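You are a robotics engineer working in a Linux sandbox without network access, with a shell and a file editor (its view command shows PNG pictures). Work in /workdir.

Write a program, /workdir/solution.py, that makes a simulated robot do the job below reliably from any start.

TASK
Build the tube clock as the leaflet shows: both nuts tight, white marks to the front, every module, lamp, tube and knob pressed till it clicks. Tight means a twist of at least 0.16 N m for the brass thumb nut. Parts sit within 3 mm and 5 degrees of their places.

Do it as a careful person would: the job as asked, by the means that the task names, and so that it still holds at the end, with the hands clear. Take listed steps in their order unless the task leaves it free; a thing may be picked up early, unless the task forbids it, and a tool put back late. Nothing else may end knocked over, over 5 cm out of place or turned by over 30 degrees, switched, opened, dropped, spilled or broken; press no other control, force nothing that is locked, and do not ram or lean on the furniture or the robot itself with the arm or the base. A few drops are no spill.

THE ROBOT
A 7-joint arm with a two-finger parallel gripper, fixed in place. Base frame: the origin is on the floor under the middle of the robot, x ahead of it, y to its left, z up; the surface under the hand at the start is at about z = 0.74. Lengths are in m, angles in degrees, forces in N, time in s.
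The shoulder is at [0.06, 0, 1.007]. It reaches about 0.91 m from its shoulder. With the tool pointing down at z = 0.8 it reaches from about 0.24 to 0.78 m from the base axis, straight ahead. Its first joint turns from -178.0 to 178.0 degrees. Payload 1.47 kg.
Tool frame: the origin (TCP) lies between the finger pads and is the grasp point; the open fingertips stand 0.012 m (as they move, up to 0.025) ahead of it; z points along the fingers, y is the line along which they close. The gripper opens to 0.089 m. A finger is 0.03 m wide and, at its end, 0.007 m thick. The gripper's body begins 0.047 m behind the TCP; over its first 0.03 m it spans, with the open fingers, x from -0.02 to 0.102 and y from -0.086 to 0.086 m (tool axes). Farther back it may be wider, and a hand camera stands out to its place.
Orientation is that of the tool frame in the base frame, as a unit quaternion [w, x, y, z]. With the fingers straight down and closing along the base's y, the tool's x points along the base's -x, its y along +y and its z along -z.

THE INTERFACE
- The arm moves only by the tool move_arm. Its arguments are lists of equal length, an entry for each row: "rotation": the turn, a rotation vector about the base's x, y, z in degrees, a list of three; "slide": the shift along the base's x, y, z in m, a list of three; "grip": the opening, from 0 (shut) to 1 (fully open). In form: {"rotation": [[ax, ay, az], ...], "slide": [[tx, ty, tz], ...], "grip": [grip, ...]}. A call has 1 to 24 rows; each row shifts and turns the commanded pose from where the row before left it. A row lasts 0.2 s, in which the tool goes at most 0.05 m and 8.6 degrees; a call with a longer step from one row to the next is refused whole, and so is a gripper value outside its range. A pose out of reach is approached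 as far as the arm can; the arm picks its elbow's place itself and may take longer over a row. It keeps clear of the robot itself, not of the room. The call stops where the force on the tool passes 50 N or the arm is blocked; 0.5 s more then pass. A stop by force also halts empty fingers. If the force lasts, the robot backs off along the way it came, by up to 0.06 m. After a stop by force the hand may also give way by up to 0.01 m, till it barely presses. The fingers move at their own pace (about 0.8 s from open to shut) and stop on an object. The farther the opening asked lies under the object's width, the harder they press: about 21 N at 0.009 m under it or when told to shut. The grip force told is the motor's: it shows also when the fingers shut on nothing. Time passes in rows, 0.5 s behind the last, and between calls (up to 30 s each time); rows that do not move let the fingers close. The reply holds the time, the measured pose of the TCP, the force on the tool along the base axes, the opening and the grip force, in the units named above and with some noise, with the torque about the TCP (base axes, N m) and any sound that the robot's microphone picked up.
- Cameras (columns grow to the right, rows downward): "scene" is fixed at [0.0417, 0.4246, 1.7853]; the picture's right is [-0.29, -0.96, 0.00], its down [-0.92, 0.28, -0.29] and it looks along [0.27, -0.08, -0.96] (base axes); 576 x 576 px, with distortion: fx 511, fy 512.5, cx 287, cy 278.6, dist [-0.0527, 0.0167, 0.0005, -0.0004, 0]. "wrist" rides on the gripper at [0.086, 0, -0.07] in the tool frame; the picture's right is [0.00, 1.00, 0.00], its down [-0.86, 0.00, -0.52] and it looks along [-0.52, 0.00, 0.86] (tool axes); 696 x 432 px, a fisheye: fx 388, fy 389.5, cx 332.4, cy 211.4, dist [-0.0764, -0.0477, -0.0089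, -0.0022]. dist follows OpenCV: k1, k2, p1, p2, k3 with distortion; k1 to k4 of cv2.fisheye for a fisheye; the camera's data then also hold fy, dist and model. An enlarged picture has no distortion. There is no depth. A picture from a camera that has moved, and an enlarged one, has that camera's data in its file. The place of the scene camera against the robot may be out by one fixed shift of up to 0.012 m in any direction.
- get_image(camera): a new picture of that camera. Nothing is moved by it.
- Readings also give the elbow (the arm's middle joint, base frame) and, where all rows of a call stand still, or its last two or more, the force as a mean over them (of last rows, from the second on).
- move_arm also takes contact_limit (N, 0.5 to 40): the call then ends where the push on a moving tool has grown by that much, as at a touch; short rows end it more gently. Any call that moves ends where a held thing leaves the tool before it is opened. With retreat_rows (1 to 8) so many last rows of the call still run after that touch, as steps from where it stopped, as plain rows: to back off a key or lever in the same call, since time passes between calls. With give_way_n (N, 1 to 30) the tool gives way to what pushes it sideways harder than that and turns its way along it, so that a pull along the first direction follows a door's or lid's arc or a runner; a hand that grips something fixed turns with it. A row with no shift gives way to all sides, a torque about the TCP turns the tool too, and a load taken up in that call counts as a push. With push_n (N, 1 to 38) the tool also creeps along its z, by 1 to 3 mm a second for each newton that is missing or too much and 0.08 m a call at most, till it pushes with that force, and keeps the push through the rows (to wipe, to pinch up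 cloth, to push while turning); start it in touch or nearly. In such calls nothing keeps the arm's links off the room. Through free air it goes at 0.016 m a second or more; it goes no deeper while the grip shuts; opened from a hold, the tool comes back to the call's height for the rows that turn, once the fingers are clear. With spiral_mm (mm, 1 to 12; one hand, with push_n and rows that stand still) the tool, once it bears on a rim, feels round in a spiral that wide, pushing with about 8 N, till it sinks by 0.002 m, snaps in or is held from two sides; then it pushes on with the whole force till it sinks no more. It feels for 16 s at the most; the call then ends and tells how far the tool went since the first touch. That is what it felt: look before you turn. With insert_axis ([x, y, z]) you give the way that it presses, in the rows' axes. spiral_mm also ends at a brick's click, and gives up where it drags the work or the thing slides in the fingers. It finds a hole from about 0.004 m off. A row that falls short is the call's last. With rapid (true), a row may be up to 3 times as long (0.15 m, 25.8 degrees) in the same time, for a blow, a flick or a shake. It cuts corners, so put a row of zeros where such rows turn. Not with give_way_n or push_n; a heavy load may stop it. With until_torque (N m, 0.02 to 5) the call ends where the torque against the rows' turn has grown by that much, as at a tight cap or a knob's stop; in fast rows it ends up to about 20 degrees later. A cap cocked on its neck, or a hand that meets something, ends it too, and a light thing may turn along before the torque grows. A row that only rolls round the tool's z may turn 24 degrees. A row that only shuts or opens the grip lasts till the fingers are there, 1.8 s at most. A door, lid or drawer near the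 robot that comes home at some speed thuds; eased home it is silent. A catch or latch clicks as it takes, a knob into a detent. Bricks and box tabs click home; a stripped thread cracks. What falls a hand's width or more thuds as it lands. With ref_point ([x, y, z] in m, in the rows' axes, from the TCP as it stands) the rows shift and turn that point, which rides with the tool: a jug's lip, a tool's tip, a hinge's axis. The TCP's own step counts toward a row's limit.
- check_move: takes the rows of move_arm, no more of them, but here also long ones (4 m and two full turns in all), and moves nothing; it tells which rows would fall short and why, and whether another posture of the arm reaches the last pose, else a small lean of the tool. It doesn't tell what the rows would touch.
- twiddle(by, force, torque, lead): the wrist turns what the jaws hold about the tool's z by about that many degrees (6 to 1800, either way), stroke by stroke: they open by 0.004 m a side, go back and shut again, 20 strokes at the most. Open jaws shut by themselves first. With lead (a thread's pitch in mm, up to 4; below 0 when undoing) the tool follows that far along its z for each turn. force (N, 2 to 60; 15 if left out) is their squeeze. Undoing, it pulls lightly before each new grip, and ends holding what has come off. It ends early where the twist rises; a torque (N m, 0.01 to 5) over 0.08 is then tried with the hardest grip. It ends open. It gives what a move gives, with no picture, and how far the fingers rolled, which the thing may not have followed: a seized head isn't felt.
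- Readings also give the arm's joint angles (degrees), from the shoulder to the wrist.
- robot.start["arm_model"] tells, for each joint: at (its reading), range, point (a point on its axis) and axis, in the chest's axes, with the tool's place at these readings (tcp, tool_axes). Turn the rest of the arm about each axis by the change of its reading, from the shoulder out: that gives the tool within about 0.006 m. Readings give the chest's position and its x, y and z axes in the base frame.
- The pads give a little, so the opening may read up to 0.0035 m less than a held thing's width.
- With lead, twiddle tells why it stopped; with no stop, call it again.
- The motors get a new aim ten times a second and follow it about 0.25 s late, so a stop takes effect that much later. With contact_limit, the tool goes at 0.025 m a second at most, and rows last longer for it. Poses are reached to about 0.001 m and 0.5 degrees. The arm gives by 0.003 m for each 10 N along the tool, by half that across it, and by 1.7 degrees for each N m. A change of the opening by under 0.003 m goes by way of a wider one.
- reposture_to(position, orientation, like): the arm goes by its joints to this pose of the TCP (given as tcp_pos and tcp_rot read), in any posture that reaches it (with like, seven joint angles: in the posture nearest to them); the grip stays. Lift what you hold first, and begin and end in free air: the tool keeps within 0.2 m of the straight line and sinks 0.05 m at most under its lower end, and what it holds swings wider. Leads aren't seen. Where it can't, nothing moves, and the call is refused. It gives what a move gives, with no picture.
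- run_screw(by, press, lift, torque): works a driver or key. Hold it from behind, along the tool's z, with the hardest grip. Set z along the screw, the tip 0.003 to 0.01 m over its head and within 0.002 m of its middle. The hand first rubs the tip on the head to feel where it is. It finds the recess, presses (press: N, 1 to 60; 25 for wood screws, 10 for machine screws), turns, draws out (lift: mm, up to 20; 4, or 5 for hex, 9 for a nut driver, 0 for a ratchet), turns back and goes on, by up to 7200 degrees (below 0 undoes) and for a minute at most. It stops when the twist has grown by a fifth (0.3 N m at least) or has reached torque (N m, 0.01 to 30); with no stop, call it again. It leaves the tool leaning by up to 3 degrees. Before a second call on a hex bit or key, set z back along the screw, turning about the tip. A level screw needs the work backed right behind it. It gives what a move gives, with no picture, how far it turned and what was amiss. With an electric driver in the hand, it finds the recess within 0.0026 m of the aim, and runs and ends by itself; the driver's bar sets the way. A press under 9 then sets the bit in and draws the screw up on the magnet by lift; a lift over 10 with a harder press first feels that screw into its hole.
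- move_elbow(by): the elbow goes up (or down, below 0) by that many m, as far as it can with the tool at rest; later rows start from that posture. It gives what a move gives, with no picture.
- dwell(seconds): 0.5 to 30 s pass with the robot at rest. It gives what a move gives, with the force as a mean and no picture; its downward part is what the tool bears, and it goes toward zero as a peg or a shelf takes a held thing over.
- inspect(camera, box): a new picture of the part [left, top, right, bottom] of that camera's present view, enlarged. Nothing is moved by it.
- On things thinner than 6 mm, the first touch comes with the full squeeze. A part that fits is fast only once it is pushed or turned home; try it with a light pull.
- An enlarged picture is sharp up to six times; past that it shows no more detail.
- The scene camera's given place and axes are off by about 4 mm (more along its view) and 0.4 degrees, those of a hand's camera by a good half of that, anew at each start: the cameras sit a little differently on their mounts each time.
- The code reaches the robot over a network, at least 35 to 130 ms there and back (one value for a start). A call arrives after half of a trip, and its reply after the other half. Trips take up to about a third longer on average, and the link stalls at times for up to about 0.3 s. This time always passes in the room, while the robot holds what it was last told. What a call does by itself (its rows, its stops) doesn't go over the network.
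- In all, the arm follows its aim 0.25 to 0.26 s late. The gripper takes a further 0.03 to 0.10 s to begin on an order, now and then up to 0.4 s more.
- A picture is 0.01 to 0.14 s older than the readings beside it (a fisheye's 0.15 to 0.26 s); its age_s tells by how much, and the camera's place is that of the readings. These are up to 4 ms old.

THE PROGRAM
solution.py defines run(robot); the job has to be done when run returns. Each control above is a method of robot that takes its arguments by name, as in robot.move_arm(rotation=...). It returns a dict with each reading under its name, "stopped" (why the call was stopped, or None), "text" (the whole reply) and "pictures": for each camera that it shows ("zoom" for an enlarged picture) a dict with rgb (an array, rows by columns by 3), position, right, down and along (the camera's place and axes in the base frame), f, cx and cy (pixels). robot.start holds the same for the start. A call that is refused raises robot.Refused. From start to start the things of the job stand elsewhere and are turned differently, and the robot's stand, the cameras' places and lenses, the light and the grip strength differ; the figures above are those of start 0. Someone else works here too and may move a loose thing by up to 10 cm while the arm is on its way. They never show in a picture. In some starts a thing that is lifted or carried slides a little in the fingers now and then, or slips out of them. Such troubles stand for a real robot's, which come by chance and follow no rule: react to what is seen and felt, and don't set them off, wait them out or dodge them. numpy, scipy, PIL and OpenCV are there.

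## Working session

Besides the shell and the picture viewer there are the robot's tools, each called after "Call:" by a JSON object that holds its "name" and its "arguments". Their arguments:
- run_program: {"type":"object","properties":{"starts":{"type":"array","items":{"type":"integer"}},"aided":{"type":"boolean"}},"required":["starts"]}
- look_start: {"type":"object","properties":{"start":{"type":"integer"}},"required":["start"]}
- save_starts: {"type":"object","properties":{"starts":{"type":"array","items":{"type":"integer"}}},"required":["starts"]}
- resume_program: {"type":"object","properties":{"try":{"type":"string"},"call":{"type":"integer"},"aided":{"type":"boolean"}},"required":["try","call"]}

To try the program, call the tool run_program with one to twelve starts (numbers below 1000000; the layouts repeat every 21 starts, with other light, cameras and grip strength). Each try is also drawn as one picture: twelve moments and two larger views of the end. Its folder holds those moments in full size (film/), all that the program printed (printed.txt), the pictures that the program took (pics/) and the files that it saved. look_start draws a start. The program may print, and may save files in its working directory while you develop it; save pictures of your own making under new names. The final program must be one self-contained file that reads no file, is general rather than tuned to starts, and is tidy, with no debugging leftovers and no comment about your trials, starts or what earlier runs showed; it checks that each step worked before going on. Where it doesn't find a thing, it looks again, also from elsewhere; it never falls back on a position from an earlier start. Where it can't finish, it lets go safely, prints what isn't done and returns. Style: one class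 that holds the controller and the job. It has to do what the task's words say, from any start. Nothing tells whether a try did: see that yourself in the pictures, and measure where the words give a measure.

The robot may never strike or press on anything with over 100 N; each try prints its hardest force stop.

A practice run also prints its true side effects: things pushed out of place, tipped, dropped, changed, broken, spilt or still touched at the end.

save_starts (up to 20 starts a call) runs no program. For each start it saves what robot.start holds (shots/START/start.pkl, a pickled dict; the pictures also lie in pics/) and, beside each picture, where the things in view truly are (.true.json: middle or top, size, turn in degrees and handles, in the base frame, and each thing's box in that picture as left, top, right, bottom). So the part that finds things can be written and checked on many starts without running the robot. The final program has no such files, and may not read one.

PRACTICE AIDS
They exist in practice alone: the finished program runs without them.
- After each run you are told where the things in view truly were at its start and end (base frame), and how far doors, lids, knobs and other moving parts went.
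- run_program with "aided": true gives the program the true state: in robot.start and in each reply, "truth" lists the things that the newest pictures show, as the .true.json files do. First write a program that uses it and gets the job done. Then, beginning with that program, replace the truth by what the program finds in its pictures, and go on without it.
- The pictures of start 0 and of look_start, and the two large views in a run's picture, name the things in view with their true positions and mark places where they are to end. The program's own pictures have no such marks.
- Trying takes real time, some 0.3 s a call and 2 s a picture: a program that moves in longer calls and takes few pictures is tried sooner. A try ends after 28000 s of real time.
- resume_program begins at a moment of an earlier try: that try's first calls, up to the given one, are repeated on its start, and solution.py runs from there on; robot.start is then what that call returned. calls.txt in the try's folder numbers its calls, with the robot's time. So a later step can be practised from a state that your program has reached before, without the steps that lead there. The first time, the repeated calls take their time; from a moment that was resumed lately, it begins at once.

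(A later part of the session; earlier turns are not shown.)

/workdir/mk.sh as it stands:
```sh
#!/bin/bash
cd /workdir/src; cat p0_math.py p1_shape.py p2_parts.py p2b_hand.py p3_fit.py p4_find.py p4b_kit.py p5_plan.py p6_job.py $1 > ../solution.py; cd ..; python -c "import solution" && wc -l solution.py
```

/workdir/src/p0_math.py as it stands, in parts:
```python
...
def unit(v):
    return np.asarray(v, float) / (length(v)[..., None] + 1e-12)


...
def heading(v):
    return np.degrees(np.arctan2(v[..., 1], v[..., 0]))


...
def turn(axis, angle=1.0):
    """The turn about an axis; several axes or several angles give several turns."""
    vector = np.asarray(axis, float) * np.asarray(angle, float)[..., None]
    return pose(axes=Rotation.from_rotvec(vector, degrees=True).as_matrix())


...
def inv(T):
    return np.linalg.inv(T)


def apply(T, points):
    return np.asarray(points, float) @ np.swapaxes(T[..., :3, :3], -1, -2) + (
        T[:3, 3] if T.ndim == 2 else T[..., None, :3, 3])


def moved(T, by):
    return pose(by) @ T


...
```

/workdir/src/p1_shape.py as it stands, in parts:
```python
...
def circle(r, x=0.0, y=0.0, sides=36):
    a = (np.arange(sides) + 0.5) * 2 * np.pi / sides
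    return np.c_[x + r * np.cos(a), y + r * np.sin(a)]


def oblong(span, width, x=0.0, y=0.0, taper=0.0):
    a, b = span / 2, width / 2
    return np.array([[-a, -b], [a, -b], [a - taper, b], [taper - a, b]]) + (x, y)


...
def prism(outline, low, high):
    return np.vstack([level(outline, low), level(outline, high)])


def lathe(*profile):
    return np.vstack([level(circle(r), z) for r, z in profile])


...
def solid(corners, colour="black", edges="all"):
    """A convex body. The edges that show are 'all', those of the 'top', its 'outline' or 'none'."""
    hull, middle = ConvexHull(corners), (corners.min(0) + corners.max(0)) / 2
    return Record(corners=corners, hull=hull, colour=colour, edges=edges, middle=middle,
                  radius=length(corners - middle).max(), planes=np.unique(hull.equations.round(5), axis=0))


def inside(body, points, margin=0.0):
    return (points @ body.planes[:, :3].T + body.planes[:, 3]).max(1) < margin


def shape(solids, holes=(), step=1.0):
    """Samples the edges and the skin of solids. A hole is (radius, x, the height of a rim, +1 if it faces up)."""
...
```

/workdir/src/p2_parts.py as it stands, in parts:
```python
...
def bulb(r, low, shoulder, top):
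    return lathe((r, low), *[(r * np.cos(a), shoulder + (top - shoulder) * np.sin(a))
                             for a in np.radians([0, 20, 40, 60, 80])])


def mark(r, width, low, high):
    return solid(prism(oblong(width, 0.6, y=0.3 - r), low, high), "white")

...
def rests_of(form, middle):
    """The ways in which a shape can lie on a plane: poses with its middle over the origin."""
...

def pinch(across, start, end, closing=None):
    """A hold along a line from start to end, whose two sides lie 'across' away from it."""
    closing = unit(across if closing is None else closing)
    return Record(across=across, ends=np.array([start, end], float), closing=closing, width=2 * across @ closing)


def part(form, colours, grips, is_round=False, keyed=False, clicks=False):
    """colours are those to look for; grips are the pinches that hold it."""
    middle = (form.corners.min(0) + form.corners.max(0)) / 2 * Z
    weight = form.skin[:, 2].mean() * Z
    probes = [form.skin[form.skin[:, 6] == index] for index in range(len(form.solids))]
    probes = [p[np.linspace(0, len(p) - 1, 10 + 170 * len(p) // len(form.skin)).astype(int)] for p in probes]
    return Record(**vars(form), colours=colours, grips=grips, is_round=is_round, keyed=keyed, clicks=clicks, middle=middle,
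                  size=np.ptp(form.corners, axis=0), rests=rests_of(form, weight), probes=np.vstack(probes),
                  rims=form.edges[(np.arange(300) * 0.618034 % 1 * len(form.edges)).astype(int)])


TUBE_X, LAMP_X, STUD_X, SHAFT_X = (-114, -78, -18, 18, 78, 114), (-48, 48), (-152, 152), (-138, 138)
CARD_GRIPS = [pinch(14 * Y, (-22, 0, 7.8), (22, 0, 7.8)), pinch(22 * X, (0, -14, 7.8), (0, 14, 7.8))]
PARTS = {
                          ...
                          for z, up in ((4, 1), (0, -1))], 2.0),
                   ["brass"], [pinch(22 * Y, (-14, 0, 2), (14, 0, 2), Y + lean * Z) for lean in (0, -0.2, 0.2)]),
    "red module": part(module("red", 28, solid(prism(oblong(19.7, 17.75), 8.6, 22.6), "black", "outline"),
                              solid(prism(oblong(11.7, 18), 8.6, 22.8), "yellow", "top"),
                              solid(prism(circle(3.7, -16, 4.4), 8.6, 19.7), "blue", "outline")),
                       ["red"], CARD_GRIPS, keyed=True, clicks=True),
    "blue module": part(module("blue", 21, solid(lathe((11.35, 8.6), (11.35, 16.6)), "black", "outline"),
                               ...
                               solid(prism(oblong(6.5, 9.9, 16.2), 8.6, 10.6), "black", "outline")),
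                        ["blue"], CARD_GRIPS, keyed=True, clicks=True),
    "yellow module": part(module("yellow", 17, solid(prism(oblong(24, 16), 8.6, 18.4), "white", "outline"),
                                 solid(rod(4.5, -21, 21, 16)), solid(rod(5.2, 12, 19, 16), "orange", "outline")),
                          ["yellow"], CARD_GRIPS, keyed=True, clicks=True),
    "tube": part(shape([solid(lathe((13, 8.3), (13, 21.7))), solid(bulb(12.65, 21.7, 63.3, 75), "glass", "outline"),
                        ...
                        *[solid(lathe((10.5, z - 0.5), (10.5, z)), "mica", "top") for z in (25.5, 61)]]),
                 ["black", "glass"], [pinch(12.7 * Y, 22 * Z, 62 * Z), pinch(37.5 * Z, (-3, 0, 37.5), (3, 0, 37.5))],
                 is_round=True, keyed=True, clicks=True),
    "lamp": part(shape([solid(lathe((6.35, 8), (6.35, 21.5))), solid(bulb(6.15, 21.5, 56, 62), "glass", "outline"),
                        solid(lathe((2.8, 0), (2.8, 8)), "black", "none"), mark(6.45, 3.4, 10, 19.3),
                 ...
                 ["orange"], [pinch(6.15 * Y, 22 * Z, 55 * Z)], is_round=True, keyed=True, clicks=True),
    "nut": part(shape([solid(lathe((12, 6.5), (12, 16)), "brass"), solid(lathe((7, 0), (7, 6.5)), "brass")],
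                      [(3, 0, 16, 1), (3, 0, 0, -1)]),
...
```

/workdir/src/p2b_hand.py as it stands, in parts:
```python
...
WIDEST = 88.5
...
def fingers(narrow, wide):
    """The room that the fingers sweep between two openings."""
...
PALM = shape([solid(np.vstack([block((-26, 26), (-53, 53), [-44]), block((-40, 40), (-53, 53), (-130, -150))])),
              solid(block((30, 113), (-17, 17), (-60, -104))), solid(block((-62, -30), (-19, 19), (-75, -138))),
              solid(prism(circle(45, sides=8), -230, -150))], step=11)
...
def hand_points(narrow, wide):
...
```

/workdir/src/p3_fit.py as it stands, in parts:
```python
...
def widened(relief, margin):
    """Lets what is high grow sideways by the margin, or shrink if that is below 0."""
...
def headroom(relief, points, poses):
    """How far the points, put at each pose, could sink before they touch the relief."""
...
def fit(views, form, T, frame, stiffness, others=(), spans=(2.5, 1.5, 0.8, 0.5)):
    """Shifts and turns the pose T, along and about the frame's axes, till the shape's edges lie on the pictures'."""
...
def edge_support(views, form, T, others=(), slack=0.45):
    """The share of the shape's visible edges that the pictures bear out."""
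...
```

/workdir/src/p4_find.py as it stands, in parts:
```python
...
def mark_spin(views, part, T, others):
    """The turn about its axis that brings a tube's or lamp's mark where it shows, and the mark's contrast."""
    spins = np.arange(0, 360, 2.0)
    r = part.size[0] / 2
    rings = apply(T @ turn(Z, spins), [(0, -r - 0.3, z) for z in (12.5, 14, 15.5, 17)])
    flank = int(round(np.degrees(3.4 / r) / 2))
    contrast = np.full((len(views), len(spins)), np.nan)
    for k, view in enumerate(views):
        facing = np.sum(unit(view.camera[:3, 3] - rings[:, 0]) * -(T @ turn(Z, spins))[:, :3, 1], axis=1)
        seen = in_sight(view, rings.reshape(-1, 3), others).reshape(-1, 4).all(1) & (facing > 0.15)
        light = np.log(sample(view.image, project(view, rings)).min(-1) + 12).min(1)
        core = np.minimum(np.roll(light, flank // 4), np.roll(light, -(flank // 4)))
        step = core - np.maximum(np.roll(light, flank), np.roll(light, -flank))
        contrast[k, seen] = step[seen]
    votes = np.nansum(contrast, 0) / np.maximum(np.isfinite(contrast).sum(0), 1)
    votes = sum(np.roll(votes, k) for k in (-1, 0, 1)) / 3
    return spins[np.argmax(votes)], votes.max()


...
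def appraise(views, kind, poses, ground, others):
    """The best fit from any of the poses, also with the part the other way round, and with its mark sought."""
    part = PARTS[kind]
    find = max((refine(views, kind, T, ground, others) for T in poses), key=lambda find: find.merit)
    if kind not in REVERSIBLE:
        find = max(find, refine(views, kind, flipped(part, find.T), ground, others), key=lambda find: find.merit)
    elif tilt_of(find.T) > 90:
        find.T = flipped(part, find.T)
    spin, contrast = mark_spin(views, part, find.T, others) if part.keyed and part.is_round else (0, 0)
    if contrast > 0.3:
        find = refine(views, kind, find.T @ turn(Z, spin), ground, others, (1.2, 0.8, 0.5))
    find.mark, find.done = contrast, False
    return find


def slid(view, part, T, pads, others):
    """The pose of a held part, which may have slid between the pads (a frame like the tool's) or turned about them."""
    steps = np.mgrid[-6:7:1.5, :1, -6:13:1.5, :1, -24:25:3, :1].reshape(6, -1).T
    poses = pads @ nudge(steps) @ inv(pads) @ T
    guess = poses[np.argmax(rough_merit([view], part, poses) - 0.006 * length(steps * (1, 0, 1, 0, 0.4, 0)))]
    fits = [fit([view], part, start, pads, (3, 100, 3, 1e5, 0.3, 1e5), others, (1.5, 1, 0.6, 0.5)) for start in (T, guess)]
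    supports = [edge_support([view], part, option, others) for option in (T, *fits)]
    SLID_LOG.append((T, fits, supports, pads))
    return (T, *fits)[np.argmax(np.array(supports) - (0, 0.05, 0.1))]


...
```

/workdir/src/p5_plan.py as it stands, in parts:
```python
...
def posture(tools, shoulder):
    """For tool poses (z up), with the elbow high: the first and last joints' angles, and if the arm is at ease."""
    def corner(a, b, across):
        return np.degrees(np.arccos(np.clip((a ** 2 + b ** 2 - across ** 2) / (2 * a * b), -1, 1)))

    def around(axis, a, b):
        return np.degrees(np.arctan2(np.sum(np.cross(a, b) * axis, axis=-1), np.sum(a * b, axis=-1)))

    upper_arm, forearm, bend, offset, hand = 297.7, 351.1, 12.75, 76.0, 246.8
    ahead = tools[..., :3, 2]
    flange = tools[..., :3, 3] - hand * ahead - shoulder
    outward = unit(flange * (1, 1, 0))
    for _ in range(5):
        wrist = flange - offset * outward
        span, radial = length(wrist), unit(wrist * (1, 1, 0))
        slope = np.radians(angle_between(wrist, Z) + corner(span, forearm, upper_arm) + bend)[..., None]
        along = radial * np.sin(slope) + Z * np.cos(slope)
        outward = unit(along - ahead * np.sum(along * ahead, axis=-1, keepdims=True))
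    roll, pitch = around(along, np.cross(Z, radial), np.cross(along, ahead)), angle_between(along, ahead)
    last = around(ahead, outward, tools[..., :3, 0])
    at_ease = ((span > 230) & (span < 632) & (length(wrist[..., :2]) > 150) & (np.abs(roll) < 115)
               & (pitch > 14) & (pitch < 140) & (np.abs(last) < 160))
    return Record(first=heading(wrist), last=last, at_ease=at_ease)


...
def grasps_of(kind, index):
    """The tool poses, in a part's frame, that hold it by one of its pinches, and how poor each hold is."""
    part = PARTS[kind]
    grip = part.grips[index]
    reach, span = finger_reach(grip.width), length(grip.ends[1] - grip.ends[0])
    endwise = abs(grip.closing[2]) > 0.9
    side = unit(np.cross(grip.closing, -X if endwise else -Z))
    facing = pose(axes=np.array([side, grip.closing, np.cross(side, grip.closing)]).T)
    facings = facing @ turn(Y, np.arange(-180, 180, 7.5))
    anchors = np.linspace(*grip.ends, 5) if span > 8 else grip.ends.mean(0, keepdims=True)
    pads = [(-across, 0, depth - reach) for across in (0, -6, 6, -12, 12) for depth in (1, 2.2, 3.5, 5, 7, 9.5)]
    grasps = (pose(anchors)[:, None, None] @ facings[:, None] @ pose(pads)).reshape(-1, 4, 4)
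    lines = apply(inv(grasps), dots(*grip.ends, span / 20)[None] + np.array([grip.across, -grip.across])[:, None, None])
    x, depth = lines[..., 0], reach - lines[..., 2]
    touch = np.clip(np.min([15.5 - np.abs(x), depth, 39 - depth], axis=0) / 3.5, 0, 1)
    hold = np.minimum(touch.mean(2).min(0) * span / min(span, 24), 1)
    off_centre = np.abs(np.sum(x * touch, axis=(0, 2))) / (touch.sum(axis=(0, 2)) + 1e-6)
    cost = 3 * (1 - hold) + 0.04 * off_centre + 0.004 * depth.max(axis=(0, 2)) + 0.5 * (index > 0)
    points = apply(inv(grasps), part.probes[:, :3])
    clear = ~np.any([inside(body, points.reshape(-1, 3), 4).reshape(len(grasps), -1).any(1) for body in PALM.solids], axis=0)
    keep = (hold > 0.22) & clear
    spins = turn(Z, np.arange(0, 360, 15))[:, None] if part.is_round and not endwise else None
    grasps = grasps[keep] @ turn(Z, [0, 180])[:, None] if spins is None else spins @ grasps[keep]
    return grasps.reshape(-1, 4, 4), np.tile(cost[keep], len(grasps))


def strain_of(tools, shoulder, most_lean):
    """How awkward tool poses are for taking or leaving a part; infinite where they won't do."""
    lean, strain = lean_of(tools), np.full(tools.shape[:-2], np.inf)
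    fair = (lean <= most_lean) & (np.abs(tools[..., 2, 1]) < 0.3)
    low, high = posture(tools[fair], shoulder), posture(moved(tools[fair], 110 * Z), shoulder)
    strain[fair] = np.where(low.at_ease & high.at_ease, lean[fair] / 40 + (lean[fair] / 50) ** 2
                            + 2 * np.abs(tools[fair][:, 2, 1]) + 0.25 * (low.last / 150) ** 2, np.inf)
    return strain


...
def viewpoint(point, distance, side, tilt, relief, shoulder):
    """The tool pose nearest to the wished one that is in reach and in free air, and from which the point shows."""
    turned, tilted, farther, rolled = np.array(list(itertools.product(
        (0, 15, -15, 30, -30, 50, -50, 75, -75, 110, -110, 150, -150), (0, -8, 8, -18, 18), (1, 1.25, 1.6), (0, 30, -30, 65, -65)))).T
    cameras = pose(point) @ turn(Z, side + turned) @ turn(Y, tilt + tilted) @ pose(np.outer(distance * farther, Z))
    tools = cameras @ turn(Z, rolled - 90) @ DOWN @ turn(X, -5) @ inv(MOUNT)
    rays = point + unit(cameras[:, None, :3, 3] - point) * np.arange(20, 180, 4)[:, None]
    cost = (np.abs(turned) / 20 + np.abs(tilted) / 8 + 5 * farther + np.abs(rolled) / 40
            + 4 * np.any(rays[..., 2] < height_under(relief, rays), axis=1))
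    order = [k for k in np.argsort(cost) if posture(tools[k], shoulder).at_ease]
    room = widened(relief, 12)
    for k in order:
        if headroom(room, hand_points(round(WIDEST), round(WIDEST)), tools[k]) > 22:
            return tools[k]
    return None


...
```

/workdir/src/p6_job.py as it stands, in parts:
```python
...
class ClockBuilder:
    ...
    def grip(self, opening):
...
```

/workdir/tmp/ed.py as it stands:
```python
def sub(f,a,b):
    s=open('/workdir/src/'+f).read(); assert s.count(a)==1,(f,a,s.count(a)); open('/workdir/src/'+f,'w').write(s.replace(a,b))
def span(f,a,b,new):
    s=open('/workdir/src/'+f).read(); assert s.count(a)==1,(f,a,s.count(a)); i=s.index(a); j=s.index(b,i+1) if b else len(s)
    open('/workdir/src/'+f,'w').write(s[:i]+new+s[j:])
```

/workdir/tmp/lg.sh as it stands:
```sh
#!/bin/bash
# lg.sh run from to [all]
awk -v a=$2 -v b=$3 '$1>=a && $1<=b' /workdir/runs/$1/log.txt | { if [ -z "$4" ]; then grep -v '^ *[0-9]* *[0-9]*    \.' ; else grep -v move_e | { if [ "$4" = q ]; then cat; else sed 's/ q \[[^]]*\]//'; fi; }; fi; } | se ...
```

View /workdir/tmp/a.png

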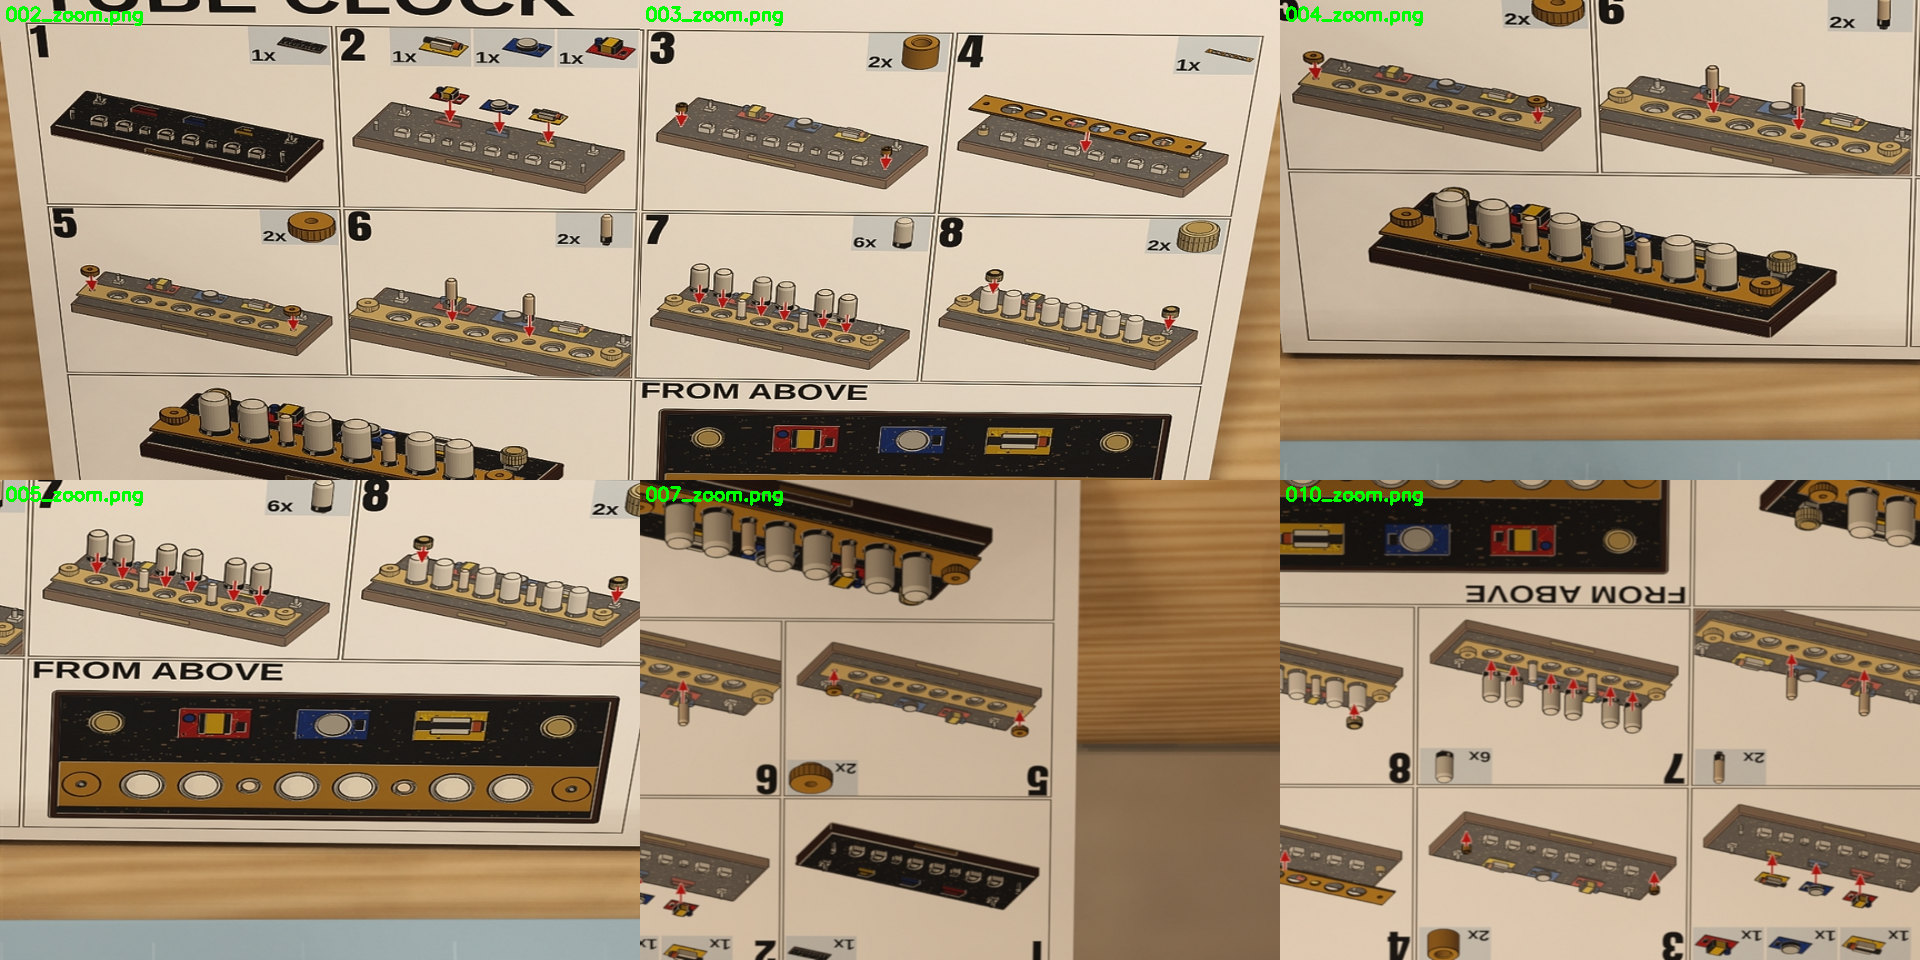

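```bash
cd /workdir; cp -r src src_bak3; cat > tmp/e5.py <<'EOF'
from ed import *
# ---- parts
span('p2_parts.py','def pinch(','def part(','''def pinch(across, start, end, cost=0.0, closing=None):
    """A hold along a line from start to end, whose two sides lie 'across' away from it."""
    closing = unit(across if closing is None else closing)
    return Record(across=across, ends=np.array([start, end], float), cost=cost, closing=closing, width=2 * across @ closing)


''')
sub('p2_parts.py','''CARD_GRIPS = [pinch(14 * Y, (-22, 0, 7.8), (22, 0, 7.8)), pinch(22 * X, (0, -14, 7.8), (0, 14, 7.8))]''',
'''CARD_GRIPS = [pinch(14 * Y, (-22, 0, 7.8), (22, 0, 7.8), 3.5), pinch(22 * X, (0, -14, 7.8), (0, 14, 7.8), 4)]''')
sub('p2_parts.py','''[pinch(22 * Y, (-14, 0, 2), (14, 0, 2), Y + lean * Z) for lean in (0, -0.2, 0.2)]''','''[pinch(22 * Y, (-14, 0, 2), (14, 0, 2), 2.5 * abs(lean), Y + lean * Z) for lean in (0, -0.2, 0.2)]''')
sub('p2_parts.py','''                              solid(prism(circle(3.7, -16, 4.4), 8.6, 19.7), "blue", "outline")),
                       ["red"], CARD_GRIPS, keyed=True, clicks=True),''','''                              solid(prism(circle(3.7, -16, 4.4), 8.6, 19.7), "blue", "outline"),
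                              solid(prism(oblong(6, 8.5, 16.3, -3.5), 8.6, 10.6), "black", "none")),
                       ["red"], [pinch(10 * Y, 8.6 * Z, 22.6 * Z), *CARD_GRIPS], keyed=True, clicks=True),''')
sub('p2_parts.py','''["blue"], CARD_GRIPS, keyed=True''','''["blue"], [*[pinch(apply(turn(Z, yaw), 11.35 * Y), 8.6 * Z, 16.6 * Z, abs(yaw) / 200)
                                     for yaw in (0, 30, -30, 60, -60)], *CARD_GRIPS], keyed=True''')
sub('p2_parts.py','''["yellow"], CARD_GRIPS, keyed=True''','''["yellow"], [pinch(8 * Y, 8.6 * Z, 18.4 * Z), *CARD_GRIPS], keyed=True''')
sub('p2_parts.py','''pinch(37.5 * Z, (-3, 0, 37.5), (3, 0, 37.5))]''','''pinch(37.5 * Z, (-3, 0, 37.5), (3, 0, 37.5), 0.5)]''')
span('p2_parts.py','''    "lamp": part(shape''','''    "nut": part''','''    "lamp": part(shape([solid(lathe((6.25, 8), (6.25, 21.2))), solid(bulb(6.05, 21.2, 55.8, 62.2), "glass", "outline"),
                        solid(lathe((2.8, 0), (2.8, 8)), "black", "none"), mark(6.9, 3.1, 13, 20.5),
                        *[solid(lathe((2.5, z - 1.55), (2.5, z + 1.55)), "orange", "outline") for z in (35.4, 50.5)]]),
                 ["orange"], [pinch(6.15 * Y, 22 * Z, 55 * Z)], is_round=True, keyed=True, clicks=True),
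''')
sub('p2_parts.py','''    return Record(**vars(form), colours=colours, grips=grips, is_round=is_round, keyed=keyed, clicks=clicks, middle=middle,
                  size=np.ptp(form.corners, axis=0), rests=rests_of(form, weight), probes=np.vstack(probes),
''','''    return Record(**vars(form), colours=colours, grips=grips, is_round=is_round, keyed=keyed, clicks=clicks, middle=middle,
                  marked=is_round and keyed, size=np.ptp(form.corners, axis=0), rests=rests_of(form, weight), probes=np.vstack(probes),
''')
# ---- find
sub('p4_find.py','''    spins = np.arange(0, 360, 2.0)
    r = part.size[0] / 2
    rings = apply(T @ turn(Z, spins), [(0, -r - 0.3, z) for z in (12.5, 14, 15.5, 17)])
    flank = int(round(np.degrees(3.4 / r) / 2))
''','''    spins, stripe = np.arange(0, 360, 2.0), next(body.corners for body in part.solids if body.colour == "white")
    (half, _, high), (_, front, low) = stripe.max(0), stripe.min(0)
    rings = apply(T @ turn(Z, spins), [(0, front, z) for z in np.linspace(low + 2, high - 2, 4)])
    flank = int(round(np.degrees((half + 1.3) / -front) / 2))
''')
sub('p4_find.py','if part.keyed and part.is_round else (0, 0)','if part.marked else (0, 0)')
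span('p4_find.py','''    fits = [fit([view], part, start, pads''',None,'''    sideways = 2 if part.keyed and not part.is_round else 1e5
    fits = [fit([view], part, start, pads, (3, 100, 3, sideways, 0.3, sideways), others, (1.5, 1, 0.6, 0.5)) for start in (T, guess)]
    supports = [edge_support([view], part, option, others) for option in (T, *fits)]
    return (T, *fits)[np.argmax(np.array(supports) - (0, 0.05, 0.1))]
''')
# ---- plan
sub('p5_plan.py','(span > 230) & (span < 632)','(span > 230) & (span < 640)')
sub('p5_plan.py','return Record(first=heading(wrist), last=last, at_ease=at_ease)','return Record(first=heading(wrist), last=last, stretch=np.maximum(span - 625, 0), at_ease=at_ease)')
sub('p5_plan.py','the first and last joints\' angles, and if the arm is at ease.','the end joints\' angles, how stretched the arm is, and if it is at ease.')
sub('p5_plan.py',''' + 0.5 * (index > 0)
    points = apply(inv(grasps), part.probes[:, :3])
    clear = ~np.any([inside(body, points.reshape(-1, 3), 4).reshape(len(grasps), -1).any(1) for body in PALM.solids], axis=0)
    keep = (hold > 0.22) & clear
''',''' + grip.cost
    keep, jaws = hold > 0.22, fingers(round(grip.width) + 5, round(grip.width) + 12)
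    for form, points, margin in ((PALM, part.probes, 4), (jaws, part.probes if part.is_round else part.skin[::4], 1.0)):
        for body in form.solids:
            keep[keep] = ~inside(body, apply(inv(grasps[keep]), points[:, :3]), margin).any(1)
''')
sub('p1_shape.py','body.planes[:, 3]).max(1) < margin','body.planes[:, 3]).max(-1) < margin')
sub('p5_plan.py','moved(tools[fair], 110 * Z)','moved(tools[fair], 45 * Z)')
sub('p5_plan.py','''+ 0.25 * (low.last / 150) ** 2, np.inf)''','''+ 0.25 * (low.last / 150) ** 2 + high.stretch / 12, np.inf)''')
sub('p5_plan.py','''    order = [k for k in np.argsort(cost) if posture(tools[k], shoulder).at_ease]
    room = widened(relief, 12)
    for k in order:
        if headroom(room, hand_points(round(WIDEST), round(WIDEST)), tools[k]) > 22:
            return tools[k]
    return None
''','''    arm, room = posture(tools, shoulder), widened(relief, 12)
    for k in np.argsort(cost + arm.stretch / 8):
        if arm.at_ease[k] and headroom(room, hand_points(round(WIDEST), round(WIDEST)), tools[k]) > 22:
            return tools[k]
    return None
''')
EOF
cd tmp; python e5.py; cd ..; grep -h heard runs/*/log.txt | sed 's/.*heard/heard/' | cut -c1-100 | sort | uniq -c; tmp/lg.sh 014_start12 95 135 all | cut -c1-200 | head -60
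```

```text
      1 heard': 'snap'} part [ 0.  60.1 25.9]
      1 heard': 'snap'} part [-0.  60.3 26.1]
      1 heard': 'snap'} part [-0.1 60.6 25.7]
      1 heard': 'snap'} part [-0.9 59.9 25. ]
      1 heard': 'snap'} part [-72.   60.1  25.5]
      1 heard': 'snap'} part [-72.   60.1  25.7]
      1 heard': 'snap'} part [-72.1  59.9  25.9]
      1 heard': 'snap'} part [-72.2  60.8  25. ]
      1 heard': 'snap'} part [-72.4  59.6  26.6]
      1 heard': 'snap'} part [71.7 60.5 25.8]
      1 heard': 'snap'} part [72.  60.7 26.1]
      1 heard': 'snap'} part [72.2 60.5 26.1]
      1 heard': 'snap'} part [72.4 60.2 26.3]
 95 213 . move_a 5 {cl15} [260.2 107.7 50.2] lean 0 F [ 0.4 -0.2 0.4] Mz 0.03 w 27.9 part [254. 107.7 20.7]
 96 216 . move_a 11 [78.6 60.8 72.7] lean 0 F [ 0.4 -0.4 0.5] Mz 0.00 w 27.9 part [72.4 60.7 43.2]
 97 216 look [72.4 60.7 53.8] 84 TRUE yellow receiver module [72.4 60.5 54.2] tilt 3
 97 216 HOLD yellow module [72.4 60.7 53.8] tilt 0 yaw 0 sup [52.5 58.1 46.8] [-0.3 -0.1 0.1] [-0.2 4.4 17.4] => yellow module [72. 60.8 53.9] tilt 0 yaw 0
 98 217 . move_a 1 [79.8 60.1 67.9] lean 0 F [-1. -0.6 -0.6] Mz 0.02 w 27.9 part [73.3 60. 38.5]
 99 218 . move_a 4 {cl3} [79.4 60. 61.4] lean 0 F [-0.2 0.5 0.9] Mz -0.01 w 27.9 TOUCH4 part [72.8 59.9 32. ]
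 100 221 . move_a 9 {'push_n': 14} [78.4 60.4 55.2] lean 0 F [-4.1 -6.5 15.7] Mz 0.01 w 27.9 {'heard': 'snap'} part [71.7 60.5 25.8]
 101 223 . move_a 1 [78.4 60.2 55.3] lean 0 F [-0.6 -0.4 -0.1] Mz 0.00 w 41.4 
 102 224 . move_a 5 [79.5 58.6 74.6] lean 0 F [-0.3 -0.4 -0.5] Mz 0.01 w 41.4 
 103 224 look [72.9 60. 36.6] 74 TRUE yellow receiver module [72.4 60.5 36.2] tilt 2
 103 224 RESULT True
 103 224 ATTEMPT spacer [-152. 0. 24.] real 336
 103 224 EXAMINE spacer [-340.6 -109.3 7. ] tilt 0 yaw -19
 104 228 . move_a 15 [-302.8 -109.3 140.8] lean 9 F [ 0.4 0.1 -0.6] Mz -0.03 w 88.7 
 105 228 look [-340.6 -109.3 7. ] 44 TRUE brass spacer [-341.2 -108.9 7.2] tilt 0
 105 228 SEEN spacer [-341. -109.6 7. ] tilt 0 yaw -19 sup 0.85 mark 0.00 views 1
 105 228 PLAN 1.3s cost 1.17 w 14 gap 6.5 tip [0. 0. 3.5] lean 0 -> 0 cam 131 -> 135 to spacer [-152. 0. 31.] tilt 0 yaw -15
 106 236 . move_a 24 [-341. -109.3 56.3] lean 0 F [ 0.2 -0.8 -1.2] Mz 0.00 w 27.1 
 107 236 look [-341. -109.6 7. ] 44 TRUE brass spacer [-341.2 -108.9 7.2] tilt 0
 108 237 . move_a 1 [-340.6 -110. 46. ] lean 0 F [0.2 0.4 0.9] Mz 0.01 w 27.1 
 109 239 . move_a 4 {cl4} [-341.3 -109. 27.2] lean 0 F [0.1 0.3 0. ] Mz 0.01 w 27.1 
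 110 240 . move_a 1 [-341.4 -108.9 27.3] lean 0 F [ 0.4 -0.5 -0.3] Mz 0.01 w 14.1 
 110 240 PICKED spacer [-340.9 -109.6 7. ] tilt 0 yaw -19
 111 241 . move_a 5 {cl15} [-341.2 -109.1 43. ] lean 0 F [ 0.4 -0.4 0.7] Mz 0.00 w 14.1 part [-340.6 -109.9 15.7]
 112 244 . move_a 11 [-151.7 1.3 83.7] lean 0 F [ 0.3 0.6 -0.5] Mz 0.00 w 14.1 part [-151.1 0.7 56.4]
 113 244 look [-151.1 0.7 63.4] 54 TRUE brass spacer [-151.7 0.2 64.2] tilt 0
 113 244 HOLD spacer [-151.1 0.7 63.4] tilt 0 yaw -15 sup [57.9 71.7 71.7] [-0.2 -0.2 0.1] [-0.2 -0.2 0.1] => spacer [-150.9 0.5 63.6] tilt 0 yaw -15
 114 245 . move_a 1 [-153.3 1.6 79.7] lean 0 F [-0.6 0.4 0.3] Mz -0.01 w 14.1 part [-152.6 0.9 52.6]
 115 247 . move_a 8 {cl3} [-153.2 1.5 74.4] lean 0 F [0.1 0.5 1. ] Mz -0.03 w 14.1 TOUCH3 part [-152.5 0.7 47.3]
 116 249 . move_a 9 {'push_n': 5} [-153.2 1.5 74.3] lean 0 F [ 1.6 -3. 5.1] Mz -0.02 w 14.1 part [-152.4 0.7 47.2]
 117 253 . move_a 3 {'push_n': 8, 'spiral_mm': 3} [-152. 0.6 51. ] lean 1 F [ 0. -0.4 1.6] Mz -0.02 w 14.1 stopped in row 3: it sank and bears again, or is held from two sides; the c {'the tool went s
 118 254 . move_a 1 [-152.2 0.6 50.9] lean 1 F [ 0.2 -0.6 -1.3] Mz -0.03 w 26.8 
 119 255 . move_a 5 [-153. 0.5 79. ] lean 2 F [ 0.4 0.8 -0.1] Mz 0.01 w 26.8 
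 120 255 look [-152. 0. 31.] 44 TRUE brass spacer [-151.7 0.2 31.2] tilt 0
 120 255 RESULT True
 120 255 ATTEMPT spacer [152. 0. 24.] real 379
 120 255 EXAMINE spacer [-418.7 35.6 7. ] tilt 0 yaw 22
 121 262 . move_a 24 [-380.7 31.2 139.1] lean 9 F [ 0.3 0.1 -0.4] Mz -0.04 w 88.7 
 122 263 . move_a 1 [-380.7 31.2 139.1] lean 9 F [-0.1 -0.8 0.1] Mz 0.04 w 88.7 
 123 263 look [-418.7 35.6 7. ] 44 TRUE brass spacer [-419.1 35.3 7.2] tilt 0
 123 263 SEEN spacer [-419.2 35.5 7. ] tilt 0 yaw 22 sup 0.82 mark 0.00 views 1
 123 263 PLAN 0.3s cost 1.19 w 14 gap 6.5 tip [0. 0. 3.5] lean 0 -> 0 cam 172 -> 45 to spacer [152. 0. 31.] tilt 0 yaw -105
 124 269 . move_a 24 [-417.4 37.9 127.8] lean 0 F [ 0.6 0.1 -0.5] Mz -0.01 w 26.3 
 125 271 . move_a 6 [-418.4 33.9 57.6] lean 0 F [ 0. -0.8 0.6] Mz 0.00 w 26.3 
 126 271 look [-419.2 35.5 7. ] 44 TRUE brass spacer [-419.1 35.3 7.2] tilt 0
 127 272 . move_a 1 [-417.7 34.8 46.7] lean 0 F [ 0.4 -0.8 0.8] Mz 0.01 w 26.3 
 128 274 . move_a 4 {cl4} [-419.5 35.2 27.9] lean 0 F [ 0.6 0.7 -0.2] Mz -0.01 w 26.3 
 129 275 . move_a 1 [-419.5 35.2 27.8] lean 0 F [-0.4 -0.3 0. ] Mz -0.01 w 13.0 
 129 275 PICKED spacer [-419.1 35.5 7. ] tilt 0 yaw 22
 130 276 . move_a 4 {cl15} [-419.3 36.7 44.3] lean 0 F [ 0.4 -0.8 -0.8] Mz 0.02 w 13.0 part [-418.9 36.5 16.5]
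 131 282 . move_a 24 [151.5 1.3 84.5] lean 0 F [ 0.1 0.3 -0.4] Mz 0.00 w 13.0 part [151.1 0.9 56.7]
 132 282 look [151.2 1. 63.7] 54 TRUE brass spacer [151.6 1.2 64.2] tilt 0
 132 282 HOLD spacer [151.2 1. 63.7] tilt 0 yaw -105 sup [86.3 87.4 87.4] [0. 0. 0.3] [0. 0. 0.3] => spacer [151.2 1. 63.7] tilt 0 yaw -105
 133 283 . move_a 1 [152.9 1.2 81.8] lean 0 F [-1.1 -1. 0.8] Mz -0.06 w 13.0 part [152.6 0.8 54. ]
 134 284 . move_a 8 {cl3} [152.7 1.3 74.6] lean 0 F [-0.3 -0.6 0. ] Mz -0.01 w 13.0 TOUCH3 part [152.4 1. 46.8]
 135 286 . move_a 9 {'push_n': 5} [152.2 1. 72.7] lean 0 F [-0.3 -0.3 0. ] Mz 0.02 w 13.0 part [151.9 0.7 44.9]
```

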